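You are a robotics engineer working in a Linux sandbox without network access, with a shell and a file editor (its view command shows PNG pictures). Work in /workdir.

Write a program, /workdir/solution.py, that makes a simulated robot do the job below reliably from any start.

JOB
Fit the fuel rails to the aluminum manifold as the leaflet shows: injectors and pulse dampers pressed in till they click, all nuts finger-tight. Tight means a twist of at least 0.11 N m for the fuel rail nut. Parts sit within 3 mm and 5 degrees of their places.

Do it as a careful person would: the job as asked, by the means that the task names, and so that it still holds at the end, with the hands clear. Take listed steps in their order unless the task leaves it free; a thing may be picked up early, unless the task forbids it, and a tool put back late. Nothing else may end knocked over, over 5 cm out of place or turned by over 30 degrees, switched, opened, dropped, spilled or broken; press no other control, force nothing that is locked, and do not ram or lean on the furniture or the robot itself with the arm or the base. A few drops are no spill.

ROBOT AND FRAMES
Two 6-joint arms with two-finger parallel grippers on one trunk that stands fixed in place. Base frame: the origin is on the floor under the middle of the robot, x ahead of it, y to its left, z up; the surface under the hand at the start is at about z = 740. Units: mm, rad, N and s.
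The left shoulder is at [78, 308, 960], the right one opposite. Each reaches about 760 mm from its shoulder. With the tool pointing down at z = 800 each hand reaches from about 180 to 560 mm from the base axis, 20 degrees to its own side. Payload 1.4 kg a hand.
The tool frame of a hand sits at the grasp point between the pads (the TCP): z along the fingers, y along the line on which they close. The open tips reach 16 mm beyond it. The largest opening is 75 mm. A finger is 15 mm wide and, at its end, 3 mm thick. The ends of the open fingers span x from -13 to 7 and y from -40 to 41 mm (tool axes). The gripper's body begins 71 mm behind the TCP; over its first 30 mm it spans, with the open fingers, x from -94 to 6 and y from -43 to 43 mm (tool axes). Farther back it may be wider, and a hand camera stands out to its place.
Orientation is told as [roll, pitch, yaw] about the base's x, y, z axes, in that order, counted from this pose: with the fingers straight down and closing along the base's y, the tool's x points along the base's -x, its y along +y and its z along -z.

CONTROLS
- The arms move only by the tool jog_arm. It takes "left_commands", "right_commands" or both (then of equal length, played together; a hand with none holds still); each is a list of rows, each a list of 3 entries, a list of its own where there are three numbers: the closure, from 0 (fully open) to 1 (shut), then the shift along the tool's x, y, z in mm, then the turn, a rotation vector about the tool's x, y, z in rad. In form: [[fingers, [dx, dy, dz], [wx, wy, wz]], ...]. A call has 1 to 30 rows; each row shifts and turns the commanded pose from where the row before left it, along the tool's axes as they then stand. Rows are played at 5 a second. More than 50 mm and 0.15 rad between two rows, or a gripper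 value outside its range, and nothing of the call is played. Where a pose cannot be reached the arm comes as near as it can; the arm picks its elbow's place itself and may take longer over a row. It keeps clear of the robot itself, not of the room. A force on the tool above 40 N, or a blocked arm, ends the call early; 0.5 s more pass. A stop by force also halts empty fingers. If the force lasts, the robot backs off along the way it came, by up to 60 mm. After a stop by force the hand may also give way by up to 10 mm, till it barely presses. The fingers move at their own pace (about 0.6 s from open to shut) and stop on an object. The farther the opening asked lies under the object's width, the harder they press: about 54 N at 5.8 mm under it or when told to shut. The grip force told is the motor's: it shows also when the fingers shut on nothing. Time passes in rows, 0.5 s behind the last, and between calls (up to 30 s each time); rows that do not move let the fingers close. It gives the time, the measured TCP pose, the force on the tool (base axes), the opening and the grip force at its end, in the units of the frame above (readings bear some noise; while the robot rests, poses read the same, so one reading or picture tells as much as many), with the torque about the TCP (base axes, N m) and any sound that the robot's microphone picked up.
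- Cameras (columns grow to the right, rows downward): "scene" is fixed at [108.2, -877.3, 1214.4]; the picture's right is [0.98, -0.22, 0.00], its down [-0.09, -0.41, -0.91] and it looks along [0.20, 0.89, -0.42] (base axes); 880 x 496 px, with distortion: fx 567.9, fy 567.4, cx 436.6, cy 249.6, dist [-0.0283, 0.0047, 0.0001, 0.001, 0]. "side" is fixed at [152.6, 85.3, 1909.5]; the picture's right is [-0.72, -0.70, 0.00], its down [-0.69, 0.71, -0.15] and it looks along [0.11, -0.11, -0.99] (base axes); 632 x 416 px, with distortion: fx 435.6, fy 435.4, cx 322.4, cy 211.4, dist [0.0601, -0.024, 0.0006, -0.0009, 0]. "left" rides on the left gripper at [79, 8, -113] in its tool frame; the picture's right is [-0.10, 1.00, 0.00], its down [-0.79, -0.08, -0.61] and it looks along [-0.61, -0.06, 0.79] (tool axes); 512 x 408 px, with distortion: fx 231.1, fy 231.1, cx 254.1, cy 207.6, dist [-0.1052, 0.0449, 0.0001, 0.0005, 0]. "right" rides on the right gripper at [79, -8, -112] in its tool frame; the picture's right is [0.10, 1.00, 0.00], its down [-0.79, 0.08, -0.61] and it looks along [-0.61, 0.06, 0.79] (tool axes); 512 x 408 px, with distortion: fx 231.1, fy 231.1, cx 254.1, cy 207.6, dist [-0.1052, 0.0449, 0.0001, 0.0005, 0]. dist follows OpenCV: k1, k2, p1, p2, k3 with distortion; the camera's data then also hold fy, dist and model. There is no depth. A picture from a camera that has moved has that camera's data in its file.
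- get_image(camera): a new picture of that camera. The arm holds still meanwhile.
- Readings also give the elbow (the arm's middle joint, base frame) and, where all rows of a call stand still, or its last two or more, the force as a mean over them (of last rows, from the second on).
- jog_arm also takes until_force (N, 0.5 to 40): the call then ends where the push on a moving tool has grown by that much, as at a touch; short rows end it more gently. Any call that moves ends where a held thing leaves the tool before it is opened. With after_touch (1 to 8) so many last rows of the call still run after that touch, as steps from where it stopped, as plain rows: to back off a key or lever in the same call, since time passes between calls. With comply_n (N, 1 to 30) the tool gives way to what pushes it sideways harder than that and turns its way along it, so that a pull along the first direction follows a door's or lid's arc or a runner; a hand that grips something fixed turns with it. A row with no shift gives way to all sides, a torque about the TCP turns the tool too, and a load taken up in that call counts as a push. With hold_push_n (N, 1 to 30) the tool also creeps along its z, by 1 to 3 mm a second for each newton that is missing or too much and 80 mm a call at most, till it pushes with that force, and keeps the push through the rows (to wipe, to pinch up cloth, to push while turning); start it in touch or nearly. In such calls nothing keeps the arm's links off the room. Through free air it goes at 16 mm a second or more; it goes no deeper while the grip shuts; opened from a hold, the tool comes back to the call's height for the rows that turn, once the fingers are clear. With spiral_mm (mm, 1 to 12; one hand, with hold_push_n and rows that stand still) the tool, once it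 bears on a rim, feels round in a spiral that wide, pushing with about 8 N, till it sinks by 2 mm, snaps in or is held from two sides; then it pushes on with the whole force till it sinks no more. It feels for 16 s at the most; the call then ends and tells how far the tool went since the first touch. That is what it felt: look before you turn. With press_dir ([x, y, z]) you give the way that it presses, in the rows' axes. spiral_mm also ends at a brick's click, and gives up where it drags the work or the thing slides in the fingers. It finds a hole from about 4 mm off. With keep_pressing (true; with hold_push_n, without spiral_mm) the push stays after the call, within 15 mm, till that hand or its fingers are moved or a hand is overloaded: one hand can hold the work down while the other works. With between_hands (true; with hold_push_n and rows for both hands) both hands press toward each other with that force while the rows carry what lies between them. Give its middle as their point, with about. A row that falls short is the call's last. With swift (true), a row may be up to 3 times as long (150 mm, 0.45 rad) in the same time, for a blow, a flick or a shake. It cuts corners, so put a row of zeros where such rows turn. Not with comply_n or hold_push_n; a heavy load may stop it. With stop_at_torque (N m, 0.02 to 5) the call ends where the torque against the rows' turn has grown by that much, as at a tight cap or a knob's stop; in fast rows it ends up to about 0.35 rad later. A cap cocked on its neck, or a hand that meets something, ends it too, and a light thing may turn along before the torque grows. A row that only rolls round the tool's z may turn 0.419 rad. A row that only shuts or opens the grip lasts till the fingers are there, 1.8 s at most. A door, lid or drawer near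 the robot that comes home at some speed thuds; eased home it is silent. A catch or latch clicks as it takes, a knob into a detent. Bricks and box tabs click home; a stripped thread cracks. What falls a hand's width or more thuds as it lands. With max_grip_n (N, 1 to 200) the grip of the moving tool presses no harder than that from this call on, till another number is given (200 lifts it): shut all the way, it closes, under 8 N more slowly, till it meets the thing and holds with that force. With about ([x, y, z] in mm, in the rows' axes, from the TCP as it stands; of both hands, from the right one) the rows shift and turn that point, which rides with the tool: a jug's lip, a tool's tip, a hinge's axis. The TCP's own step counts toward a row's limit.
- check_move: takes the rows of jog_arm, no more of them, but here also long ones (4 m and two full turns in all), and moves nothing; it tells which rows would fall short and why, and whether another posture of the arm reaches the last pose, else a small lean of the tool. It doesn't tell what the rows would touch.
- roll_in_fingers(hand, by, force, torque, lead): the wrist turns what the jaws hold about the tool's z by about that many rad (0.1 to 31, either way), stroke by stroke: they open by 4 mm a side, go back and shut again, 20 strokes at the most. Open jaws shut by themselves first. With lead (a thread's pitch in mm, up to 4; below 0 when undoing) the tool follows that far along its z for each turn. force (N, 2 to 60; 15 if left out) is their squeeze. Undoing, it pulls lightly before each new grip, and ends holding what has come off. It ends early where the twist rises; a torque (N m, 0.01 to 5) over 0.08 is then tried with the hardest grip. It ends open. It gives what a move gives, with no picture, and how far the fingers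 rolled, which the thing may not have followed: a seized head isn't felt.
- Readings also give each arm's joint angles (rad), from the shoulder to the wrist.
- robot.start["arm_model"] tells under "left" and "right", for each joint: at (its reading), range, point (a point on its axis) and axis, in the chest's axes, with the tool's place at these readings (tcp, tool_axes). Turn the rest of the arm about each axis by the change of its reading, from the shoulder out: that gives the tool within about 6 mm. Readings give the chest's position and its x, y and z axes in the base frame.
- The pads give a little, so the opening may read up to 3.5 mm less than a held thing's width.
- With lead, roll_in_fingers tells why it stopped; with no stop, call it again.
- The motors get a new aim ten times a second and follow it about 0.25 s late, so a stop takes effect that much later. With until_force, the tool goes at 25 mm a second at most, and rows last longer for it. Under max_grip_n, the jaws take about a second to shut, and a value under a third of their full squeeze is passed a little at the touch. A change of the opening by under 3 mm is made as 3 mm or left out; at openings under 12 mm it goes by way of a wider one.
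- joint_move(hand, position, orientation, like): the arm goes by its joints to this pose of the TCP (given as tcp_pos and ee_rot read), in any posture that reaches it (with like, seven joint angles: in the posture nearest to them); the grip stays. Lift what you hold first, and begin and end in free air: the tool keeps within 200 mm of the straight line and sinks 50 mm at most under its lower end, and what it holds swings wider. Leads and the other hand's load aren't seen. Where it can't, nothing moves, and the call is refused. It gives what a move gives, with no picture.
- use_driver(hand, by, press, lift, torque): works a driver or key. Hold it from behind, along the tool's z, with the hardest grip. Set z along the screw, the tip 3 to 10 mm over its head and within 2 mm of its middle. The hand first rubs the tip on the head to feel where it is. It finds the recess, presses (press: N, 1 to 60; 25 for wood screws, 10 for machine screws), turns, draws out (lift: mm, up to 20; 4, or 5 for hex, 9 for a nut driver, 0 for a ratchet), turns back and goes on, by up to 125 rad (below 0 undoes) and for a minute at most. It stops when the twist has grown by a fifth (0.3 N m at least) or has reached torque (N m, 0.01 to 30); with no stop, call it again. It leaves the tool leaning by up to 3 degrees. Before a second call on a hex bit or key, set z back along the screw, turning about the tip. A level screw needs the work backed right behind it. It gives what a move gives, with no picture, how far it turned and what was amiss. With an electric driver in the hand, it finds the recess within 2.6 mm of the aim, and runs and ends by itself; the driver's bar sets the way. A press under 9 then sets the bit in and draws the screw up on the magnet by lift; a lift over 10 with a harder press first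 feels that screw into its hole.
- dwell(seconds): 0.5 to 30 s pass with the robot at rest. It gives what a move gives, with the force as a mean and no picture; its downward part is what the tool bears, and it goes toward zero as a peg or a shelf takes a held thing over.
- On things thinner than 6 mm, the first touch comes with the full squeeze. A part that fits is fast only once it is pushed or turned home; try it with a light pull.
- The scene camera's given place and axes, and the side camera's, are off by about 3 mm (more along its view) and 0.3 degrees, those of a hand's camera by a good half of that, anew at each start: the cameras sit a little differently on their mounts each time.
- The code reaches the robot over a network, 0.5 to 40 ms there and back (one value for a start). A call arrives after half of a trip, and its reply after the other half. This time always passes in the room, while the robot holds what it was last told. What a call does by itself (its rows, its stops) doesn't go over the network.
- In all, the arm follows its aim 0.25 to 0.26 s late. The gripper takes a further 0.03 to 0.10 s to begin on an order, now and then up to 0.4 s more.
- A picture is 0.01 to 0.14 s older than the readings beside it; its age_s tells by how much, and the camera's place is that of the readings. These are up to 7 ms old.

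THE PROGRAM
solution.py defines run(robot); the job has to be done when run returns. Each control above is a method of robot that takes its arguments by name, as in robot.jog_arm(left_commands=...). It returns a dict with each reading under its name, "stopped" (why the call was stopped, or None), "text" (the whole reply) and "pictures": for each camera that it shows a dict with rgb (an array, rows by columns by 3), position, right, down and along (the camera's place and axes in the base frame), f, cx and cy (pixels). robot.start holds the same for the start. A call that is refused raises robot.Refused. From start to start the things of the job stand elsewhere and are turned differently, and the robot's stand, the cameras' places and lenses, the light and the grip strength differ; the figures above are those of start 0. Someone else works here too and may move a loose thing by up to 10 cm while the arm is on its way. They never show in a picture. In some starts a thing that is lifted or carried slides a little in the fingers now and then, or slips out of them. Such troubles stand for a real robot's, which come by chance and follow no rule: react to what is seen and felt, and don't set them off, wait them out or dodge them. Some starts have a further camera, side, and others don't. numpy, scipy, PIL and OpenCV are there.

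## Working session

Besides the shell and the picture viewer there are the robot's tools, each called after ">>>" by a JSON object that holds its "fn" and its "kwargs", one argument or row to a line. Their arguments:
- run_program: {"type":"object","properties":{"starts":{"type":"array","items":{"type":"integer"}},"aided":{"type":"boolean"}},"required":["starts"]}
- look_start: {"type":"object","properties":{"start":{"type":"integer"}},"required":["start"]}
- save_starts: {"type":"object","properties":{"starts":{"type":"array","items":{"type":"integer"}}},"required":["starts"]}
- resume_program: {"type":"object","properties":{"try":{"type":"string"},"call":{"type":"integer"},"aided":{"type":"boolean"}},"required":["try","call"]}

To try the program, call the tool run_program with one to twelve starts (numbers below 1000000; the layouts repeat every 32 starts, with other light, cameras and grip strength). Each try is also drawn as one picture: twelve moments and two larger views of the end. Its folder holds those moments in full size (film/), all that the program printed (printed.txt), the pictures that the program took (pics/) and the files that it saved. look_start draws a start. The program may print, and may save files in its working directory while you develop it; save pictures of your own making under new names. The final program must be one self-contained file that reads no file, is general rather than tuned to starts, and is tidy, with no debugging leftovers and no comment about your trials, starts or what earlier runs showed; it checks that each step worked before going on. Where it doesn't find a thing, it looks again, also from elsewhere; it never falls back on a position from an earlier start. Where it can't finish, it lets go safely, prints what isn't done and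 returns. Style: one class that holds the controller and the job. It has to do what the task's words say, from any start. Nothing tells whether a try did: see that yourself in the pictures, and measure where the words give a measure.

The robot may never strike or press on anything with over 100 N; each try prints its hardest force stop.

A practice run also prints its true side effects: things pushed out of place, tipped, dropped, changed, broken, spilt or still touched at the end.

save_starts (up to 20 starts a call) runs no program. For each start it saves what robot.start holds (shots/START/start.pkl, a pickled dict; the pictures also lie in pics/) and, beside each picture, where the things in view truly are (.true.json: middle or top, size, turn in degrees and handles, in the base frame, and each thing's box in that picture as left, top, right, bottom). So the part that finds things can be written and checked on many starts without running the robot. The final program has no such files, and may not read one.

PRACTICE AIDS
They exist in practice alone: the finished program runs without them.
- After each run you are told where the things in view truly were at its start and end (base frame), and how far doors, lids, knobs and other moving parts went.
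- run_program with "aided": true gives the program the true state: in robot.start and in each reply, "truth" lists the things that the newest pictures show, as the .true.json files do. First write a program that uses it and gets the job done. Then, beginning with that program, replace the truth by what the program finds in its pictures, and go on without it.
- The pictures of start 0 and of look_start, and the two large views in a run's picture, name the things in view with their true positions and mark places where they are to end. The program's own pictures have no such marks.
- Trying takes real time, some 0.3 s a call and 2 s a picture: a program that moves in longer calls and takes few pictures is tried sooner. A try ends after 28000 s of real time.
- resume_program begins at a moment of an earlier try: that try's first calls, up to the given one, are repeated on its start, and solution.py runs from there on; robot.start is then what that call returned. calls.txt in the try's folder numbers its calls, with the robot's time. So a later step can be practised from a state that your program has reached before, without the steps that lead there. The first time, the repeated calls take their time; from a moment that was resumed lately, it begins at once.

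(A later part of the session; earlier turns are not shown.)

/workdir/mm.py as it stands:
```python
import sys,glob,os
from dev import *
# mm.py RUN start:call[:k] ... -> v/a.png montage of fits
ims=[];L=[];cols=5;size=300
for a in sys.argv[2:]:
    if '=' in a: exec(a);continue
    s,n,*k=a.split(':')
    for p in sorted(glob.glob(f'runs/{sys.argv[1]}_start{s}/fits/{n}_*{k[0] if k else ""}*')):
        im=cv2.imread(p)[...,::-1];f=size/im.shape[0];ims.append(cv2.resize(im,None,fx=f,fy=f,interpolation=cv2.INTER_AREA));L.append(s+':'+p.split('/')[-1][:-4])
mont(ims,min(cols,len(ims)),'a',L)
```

View /workdir/v/a.png

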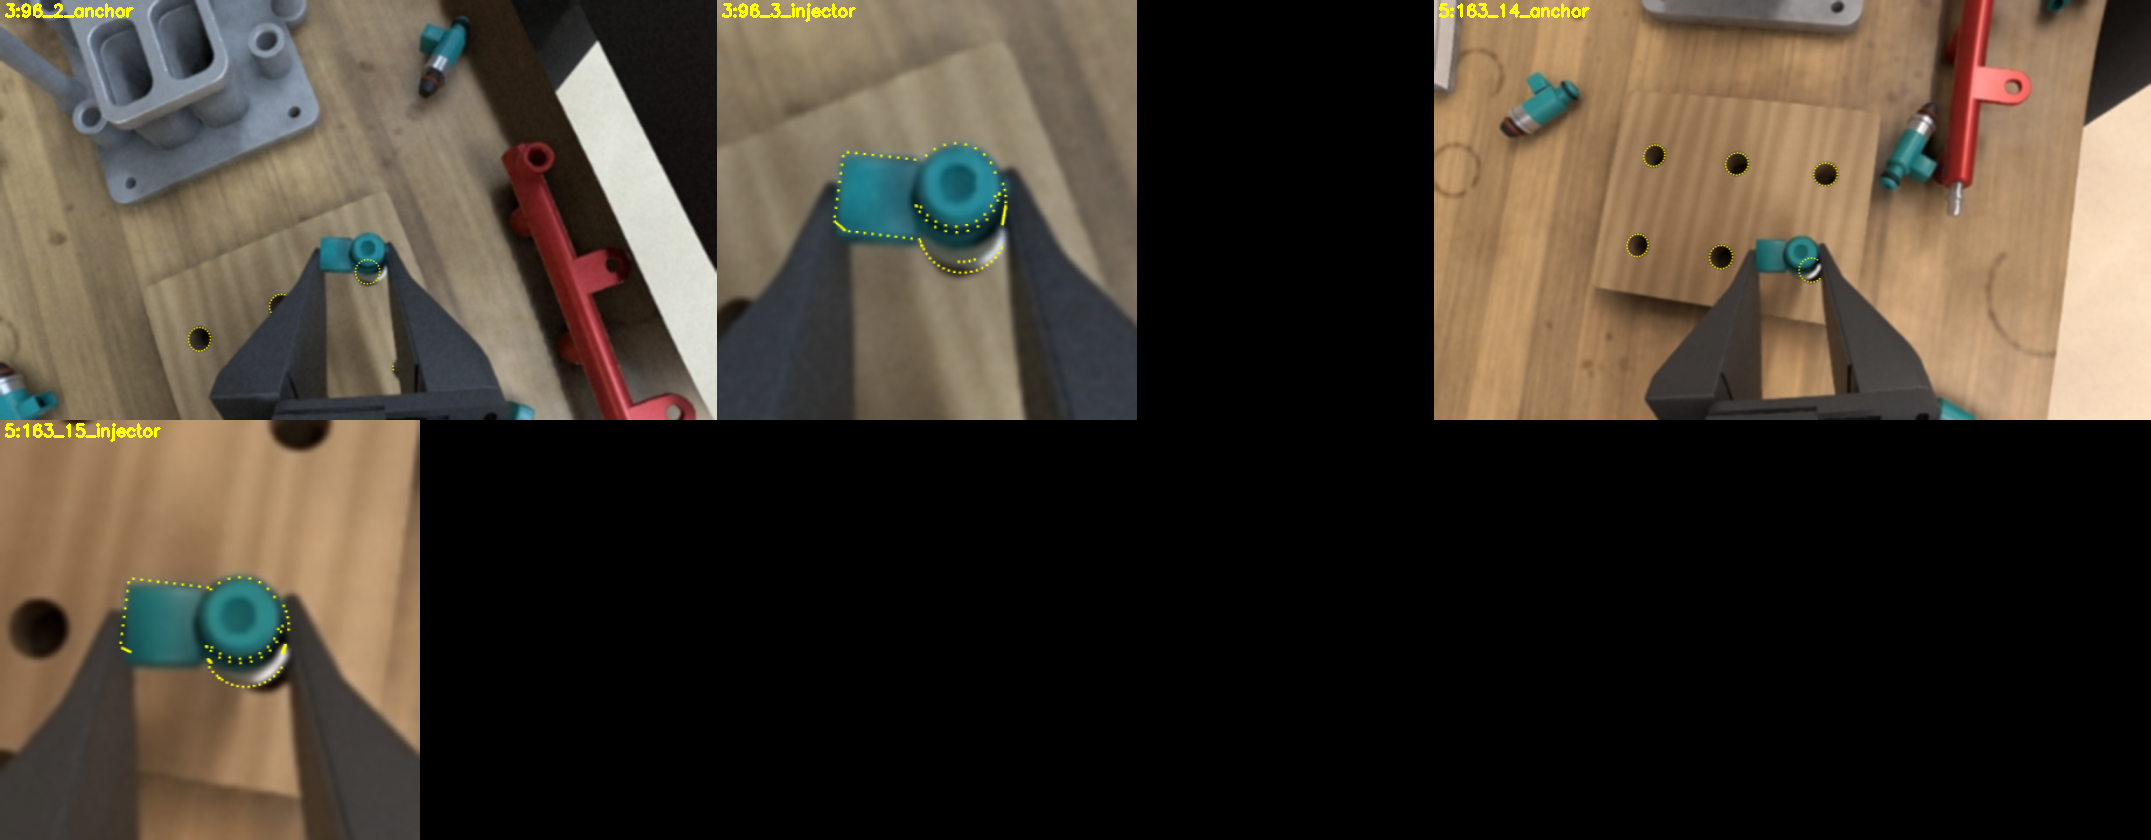

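```bash
cd /workdir && python3 mm.py 033 cols=4 size=380 3:93:injector 3:96:injector 3:143:injector 3:188:injector 5:160:injector 5:163:injector 5:209:injector 5:259:injector; grep -A1 " #2[05]9 .*anchor" runs/033_start5/out.txt | cut -c1-100
```

```text
 429 #209    anchor 0.0 103 [-0.01  0.06 -0.   -0.   -0.   -0.  ]
 429 #209    grasp 0 0.59 54 [ 0.67 -0.2  -0.63] [-1.2  -1.36  2.42]
--
 511 #259    anchor 0.0 102 [-0.    0.02 -0.   -0.   -0.   -0.  ]
 511 #259    grasp 0 0.64 54 [ 0.44 -0.   -0.49] [-0.09 -0.34  1.12]
```

View /workdir/v/a.png

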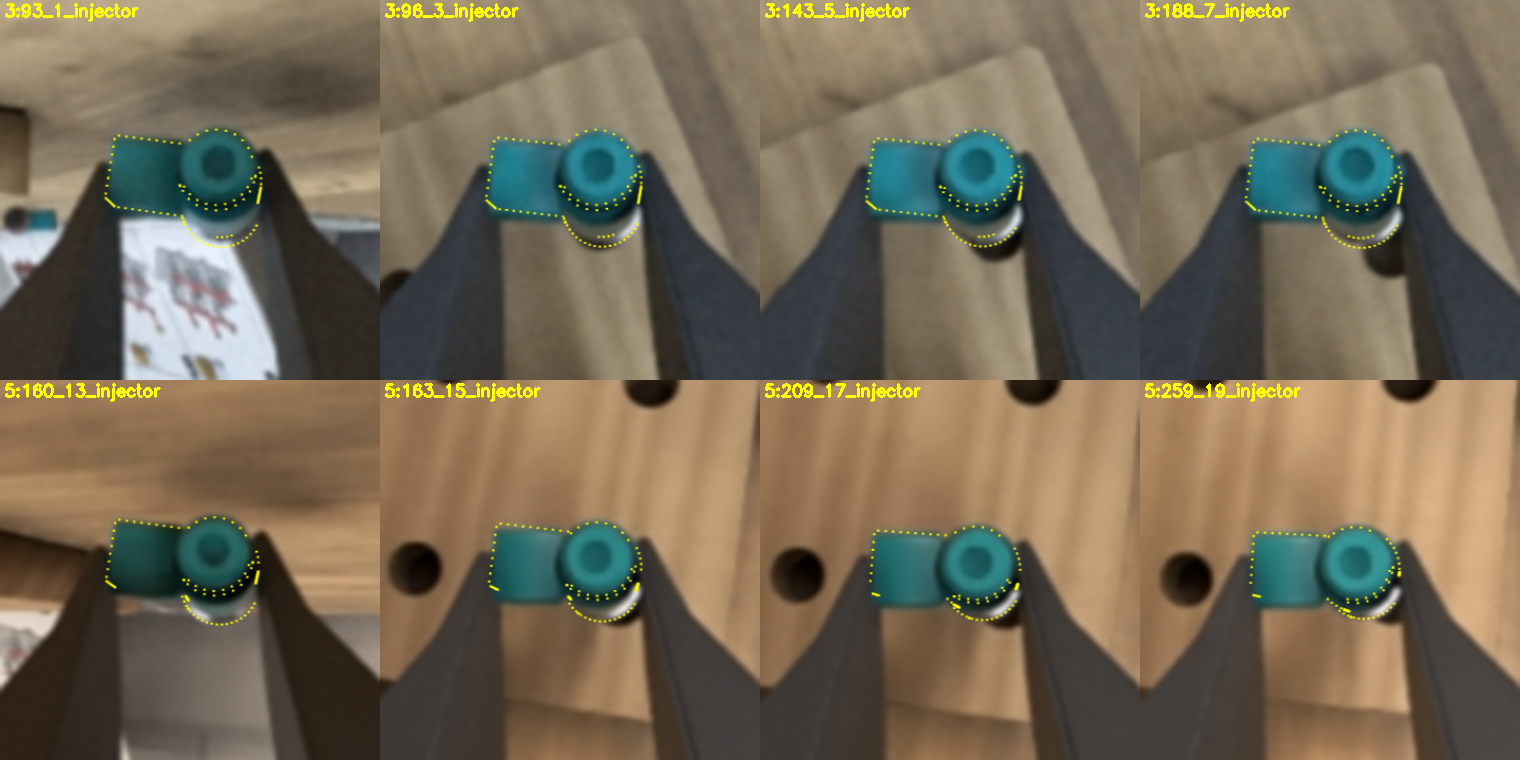

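```bash
cd /workdir && f(){ grep -v "settle\|drift\|anchor" runs/033_start$1/out.txt | grep -B$3 -m$2 "DONE injector" | tail -$3 | cut -c1-135; }; f 27 1 14; echo; f 13 1 12; echo; f 0 1 11
```

```text
 229 #99 CHECKPOINT 99 bearings
 229 #99 PLAN injector [11.71  3.75] l@[366 265] t0 l50 w28.9 | l@seat[515 -98] t0 l50 w28.9
 237 #101    confirm injector 0.31 0.32 [-1.12 -1.3   0.26]
 243 #105    shut 29.6 28.9 [ 0.41  0.67 -0.59]
 245 #107    grasp 7 0.39 153 [ 0.5  -0.2   0.66] [-0.85  1.4   0.66]
 245 #107 PLAN 1.6 l@seat[515 -98] t0 l49 w29.6
 251 #109    grasp 7 0.42 103 [-0.05  0.04 -0.08] [ 0.66 -1.9  -0.33]
 257 #113    feel 0 0 [ 2.66 -1.34 -0.69] [ 3.4 -5.2  1.2]
 260 #114       wriggle [-1.87  0.82 -6.19] [-0.9  3.4  2.5]
 262 #115    down [-0.9   0.01  2.22 -0.79  0.7  -0.15] [ 0.  -0.1  3.3]
 263 #116    press 8.0 0.5 [-0.48  0.13 -1.67 -0.07  0.49 -0.3 ] [-0.5  0.2  5.8]
 263 #117 jog_arm None >> heard: snap
 264 #117    press 16.0 -4.2 [-2.58 -1.66 -6.36 -0.17  0.54 -0.95] [ 0.4 -2.4 15.9]
 268 #120 DONE injector

 297 #135    confirm injector 0.27 0.33 [-0.54  4.02  0.34]
 301 #138    shut 29.3 28.9 [ 0.53 -0.84 -1.19]
 303 #140    grasp 7 0.35 146 [-0.13 -0.3   0.67] [ 1.64 -4.5   1.21]
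 303 #140 PLAN 1.5 l@seat[470 -48] t0 l29 w29.3
 310 #142    grasp 0 0.59 143 [ 0.04 -0.04  0.25] [0.52 0.72 1.81]
 315 #146    feel 0 0 [ 2.21 -4.53  0.62] [ 0.2 -3.1  7.5]
 321 #151    feel 1.6 0 [-0.69  0.27 -7.48] [-0.2 -2.1  2. ]
 322 #152    down [-0.    0.93  2.76 -0.17  0.51  0.  ] [-2.5  2.   4.3]
 323 #153    press 8.0 1.5 [-2.28 -2.16 -1.21 -0.09  0.15 -0.36] [ 1.3 -1.9  6.4]
 323 #154 jog_arm None >> heard: snap
 324 #154    press 16.0 -2.6 [-3.16 -2.83 -5.32 -0.33  0.34 -0.36] [-0.2 -0.6 14.6]
 328 #157 DONE injector

 227 #100    confirm injector 0.63 0.63 [0.87 1.38 0.24]
 234 #105    shut 29.1 28.9 [-0.32 -1.61 -0.6 ]
 236 #107    grasp 0 0.61 133 [-0.39 -0.33  0.51] [ 0.35 -3.23 -0.02]
 236 #107 PLAN 1.5 l@seat[465 -39] t0 l27 w29.1
 241 #109    grasp 0 0.64 138 [-0.43 -0.07  0.14] [0.14 2.25 0.92]
 246 #113    feel 0 0 [-0.53  1.13 -6.3 ] [-3.7  1.6  1.7]
 248 #114    down [-0.53 -0.03  2.49 -0.17  0.22 -0.21] [ 2.5 -4.7  6.2]
 249 #115    press 8.0 0.7 [-2.13 -1.77 -1.73 -0.21  0.32 -0.31] [-2.1  1.5  7.7]
 249 #116 jog_arm None >> heard: snap
 250 #116    press 16.0 -2.8 [-2.91 -2.3  -5.26 -0.23  0.66 -0.4 ] [ 1.9 -3.8 16.3]
 254 #119 DONE injector
```

```bash
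cd /workdir && python3 mm.py 033 cols=5 size=380 27:101:injector 27:107:injector 27:109:injector 13:135:injector 13:140:injector 13:142:injector 0:100:injector 0:107:injector 0:109:injector
```

```text
(no output)
```

View /workdir/v/a.png

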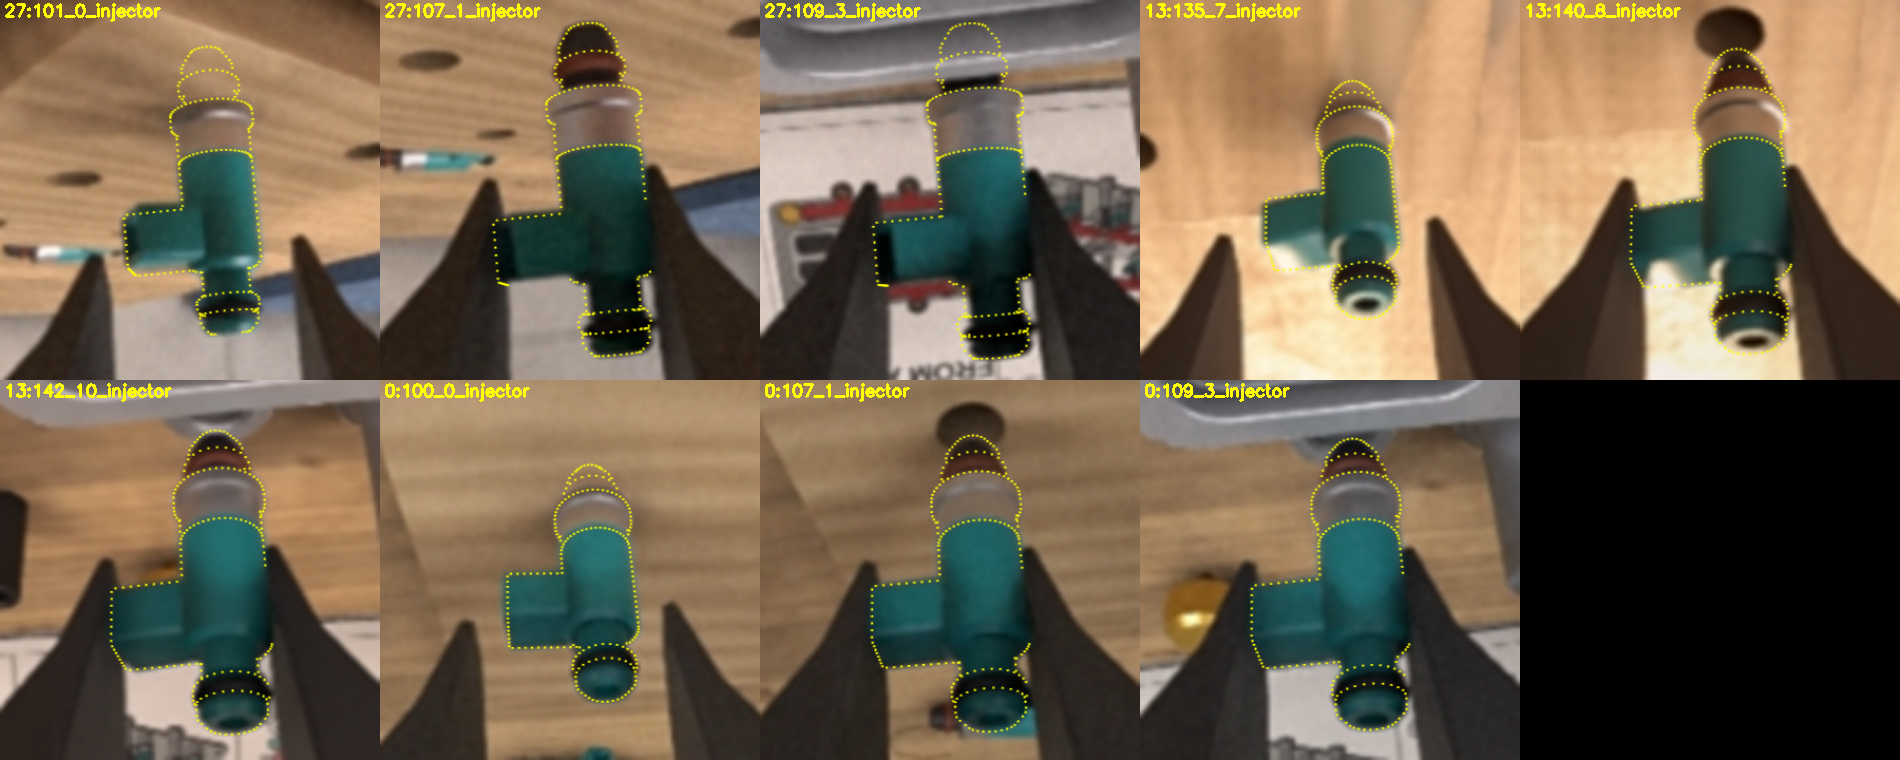

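```bash
cd /workdir && awk '/CHECKPOINT .* rail/{f=1} f' runs/033_start0/out.txt | grep -v "settle\|drift\|anchor\|confirm\|sweep" | cut -c1-115 | awk '/stroke/{n++; if(n>2) next} /STROKES/{n=0} {print}' | head -86
```

```text
 960 #508 CHECKPOINT 508 rail
 964 #510 PLAN nut [5.18 5.14 5.15 5.15] r@[ 281 -392] t0 l45 w14.2 | r@seat[489   6] t0 l45 w14.2
 976 #516    shut 12.1 14.2 [ 0.01 -0.83 -0.67]
 978 #518    grasp 7 0.39 35 [-0.49 -0.07 -0.71] [ 0.1  -1.56 -0.  ]
 978 #518 PLAN 1.5 r@seat[489   6] t0 l47 w12.1
 985 #521    grasp 7 0.5 33 [ 0.46 -0.22  0.75] [ 0.22  1.26 -0.02]
 990 #525    on stud [ 1.82  1.51 -0.04] [-0.9  0.6  3.3]
 993 #526       wriggle [1.18 1.74 0.12] [0.9 1.6 1.8]
 999 #531    on stud [-0.92 -0.1   0.08] [-6.  -4.8  0.9]
1002 #532       wriggle [-1.37 -0.59 -0.37] [-2.  -1.3  2.1]
1005 #534 STROKES left [385. 120. -18.]
1014 #537    nut 0.05 0.0 4.9
1014 #537 MISHAP tighten the nut isn't on its stud
1031 #546 gone damper [495.29 -54.92 755.16]
1045 #553 gone damper [545.69 -42.77 755.2 ]
1069 #563 PLAN nut [5.15 5.15 5.18] r@[ 315 -394] t0 l45 w14.2 | r@seat[489   6] t0 l45 w14.2
1083 #570    shut 12.1 14.2 [-2.02 -3.19  0.08]
1084 #572    grasp 7 0.29 36 [0.72 0.02 0.31] [-0.01 -0.8  -0.01]
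1084 #572 PLAN 1.5 r@seat[489   6] t0 l46 w12.1
1090 #574    grasp 7 0.5 32 [ 0.95 -0.16  0.74] [ 0.2   1.7  -0.09]
1096 #578    on stud [1.86 1.02 0.88] [-0.3  1.4  3.1]
1099 #579       wriggle [ 2.24  0.58 -1.38] [-1.9 -2.3  1.5]
1104 #584    on stud [-1.27  1.66  0.85] [1.2 0.4 2.8]
1107 #585       wriggle [-1.23  1.08  0.51] [ 0.1 -0.9  3.1]
1108 #587 jog_arm None >> heard: thud
1110 #587 STROKES left [385. 120. -18.]
1119 #590    nut 0.06 0.29 0.2
1119 #590 MISHAP tighten the nut isn't on its stud
1174 #616 PLAN nut [5.15 5.18] r@[ 320 -243] t0 l45 w14.2 | r@seat[489   6] t0 l45 w14.2
1191 #623    shut 11.8 14.2 [0.17 0.82 1.06]
1192 #625    grasp 7 0.52 35 [-1.28 -0.18 -0.35] [ 0.35  0.01 -0.19]
1192 #625 PLAN 1.5 r@seat[489   6] t0 l45 w11.8
1196 #627    grasp 7 0.18 35 [ 0.5   0.15 -0.05] [-0.28 -0.11  0.13]
1200 #631 jog_arm None >> heard: thud
1201 #631    on stud [ 1.48  0.98 -0.42] [-8.5 -2.5  0.3]
1204 #632       wriggle [ 1.45  1.24 -0.41] [-3.8 -1.   2.1]
1210 #637    on stud [3.7  2.03 0.52] [-4.1 -1.2  0.7]
1213 #638       wriggle [ 4.11  1.07 -0.27] [4.5 1.4 3.6]
1218 #643    on stud [2.34 1.85 2.69] [-1.4  0.1  1.6]
1221 #644       wriggle [-0.24 -2.17 -0.55] [-0.7  0.8  3.1]
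1226 #648    on stud [ 0.73  0.24 -0.2 ] [0.2 0.7 1.7]
1229 #649       wriggle [-0.03  1.55 -0.28] [-0.1  0.4  3.2]
1229 #650 jog_arm None >> heard: thud
1231 #651 STROKES left [385. 120. -18.]
1242 #654    nut 0.07 0.0 5.2
1242 #654 MISHAP tighten the nut isn't on its stud
1258 #663 PLAN nut [5.18] r@[ 338 -124] t0 l45 w14.2 | r@seat[489   6] t0 l45 w14.2
1272 #670    shut 11.8 14.2 [-0.76 -1.    0.59]
1274 #672    grasp 7 0.4 32 [ 0.24 -0.04 -0.03] [ 0.05 -0.48 -0.01]
1274 #672 PLAN 1.5 r@seat[489   6] t0 l45 w11.8
1280 #674    grasp 7 0.42 36 [-0.45 -0.09 -0.08] [ 0.1   1.12 -0.01]
1283 #677    on stud [0.58 0.55 0.22] [ 2.7 -0.2  4.5]
1286 #678       wriggle [0.43 1.76 0.22] [3.6 0.8 4.1]
1292 #683    on stud [0.19 0.99 0.17] [-8.2 -3.3 -0.5]
1295 #684       wriggle [-0.01  0.98 -0.01] [ 2.  -0.1  2.9]
1298 #686 STROKES left [385. 120. -18.]
1308 #689    nut 0.09 0.77 4.9
1317 #693    stroke 0 4.9 [  0.89   0.19 -26.74] [15.2 15.2] 0.08
1329 #697    stroke 1 4.5 [-0.13 -0.45 -1.57] [14.9 14.9] 0.07
1339 #703 MISHAP tighten the fingers didn't meet the nut as they should
1342 #705 STROKES right [455. 120. -30.]
1353 #708    nut 0.27 1.0 5.2
1364 #713    stroke 0 5.2 [  1.14   1.92 -24.69] [13.6 13.6] 0.05
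1381 #720    stroke 1 4.8 [ 0.43 -1.41 -2.18] [14.9 14.9] 0.03
1418 #736    nut 0.28 0.94 5.8
1463 #753 jog_arm stopped in row 1 (right hand): the held thing left the tool; the commanded pose is now the measur
1465 #754 MISHAP tighten stopped in row 1 (right hand): the held thing left the tool; the commanded pose is now the
1468 #756 STROKES left [385. 120. -36.]
1478 #759    nut 0.55 0.98 3.9
1488 #763    stroke 0 3.9 [ -0.98  -1.1  -26.19] [12.1 12.1] 0.11
1505 #770    stroke 1 3.4 [-3.06 -1.11 -5.17] [12.1 12.1] 0.05
1542 #786    nut 0.57 0.96 1.8
1612 #821    nut 0.57 0.89 0.2
1644 #842    nut 0.54 0.95 0.2
1644 #842 DONE nut
1644 #842 PLAN nut [16.13 15.91] l@[581 126] t82 l38 w10.8 | l@[355 492] t82 l11 w10.8 | l@[355 492] t82 l49 w14.2 
1670 #850    shut 10.5 10.8 [-1.36 -0.44 -0.31]
1671 #852    grasp 0 0.85 21 [-0.2  -0.14 -0.22] [0.06 0.46 0.06]
1671 #852 PLAN 8.7 l@[355 492] t82 l11 w10.5 | l@[355 492] t82 l49 w14.2 | l@seat[489  96] t0 l33 w14.2
1678 #854    grasp 0 0.83 17 [-0.07  0.07  0.05] [-0.02 -0.11 -0.05]
1679 #855    down [-2.49 -1.82  1.37 -0.51  0.8  -0.09] [1.4 1.6 5.7]
1682 #857 PLAN nut [5.05] l@[355 492] t82 l49 w14.2 | l@seat[489  96] t0 l33 w14.2
1696 #864    shut 11.8 14.2 [ 2.44 -2.44 -2.76]
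1697 #866    grasp 7 0.42 28 [-0.2   0.19  0.13] [-0.41  2.2  -0.08]
1697 #866 PLAN 1.5 l@seat[489  96] t0 l35 w11.8
1706 #869    grasp 7 0.34 29 [ 0.04  0.03 -0.13] [-0.   -0.77  0.03]
```

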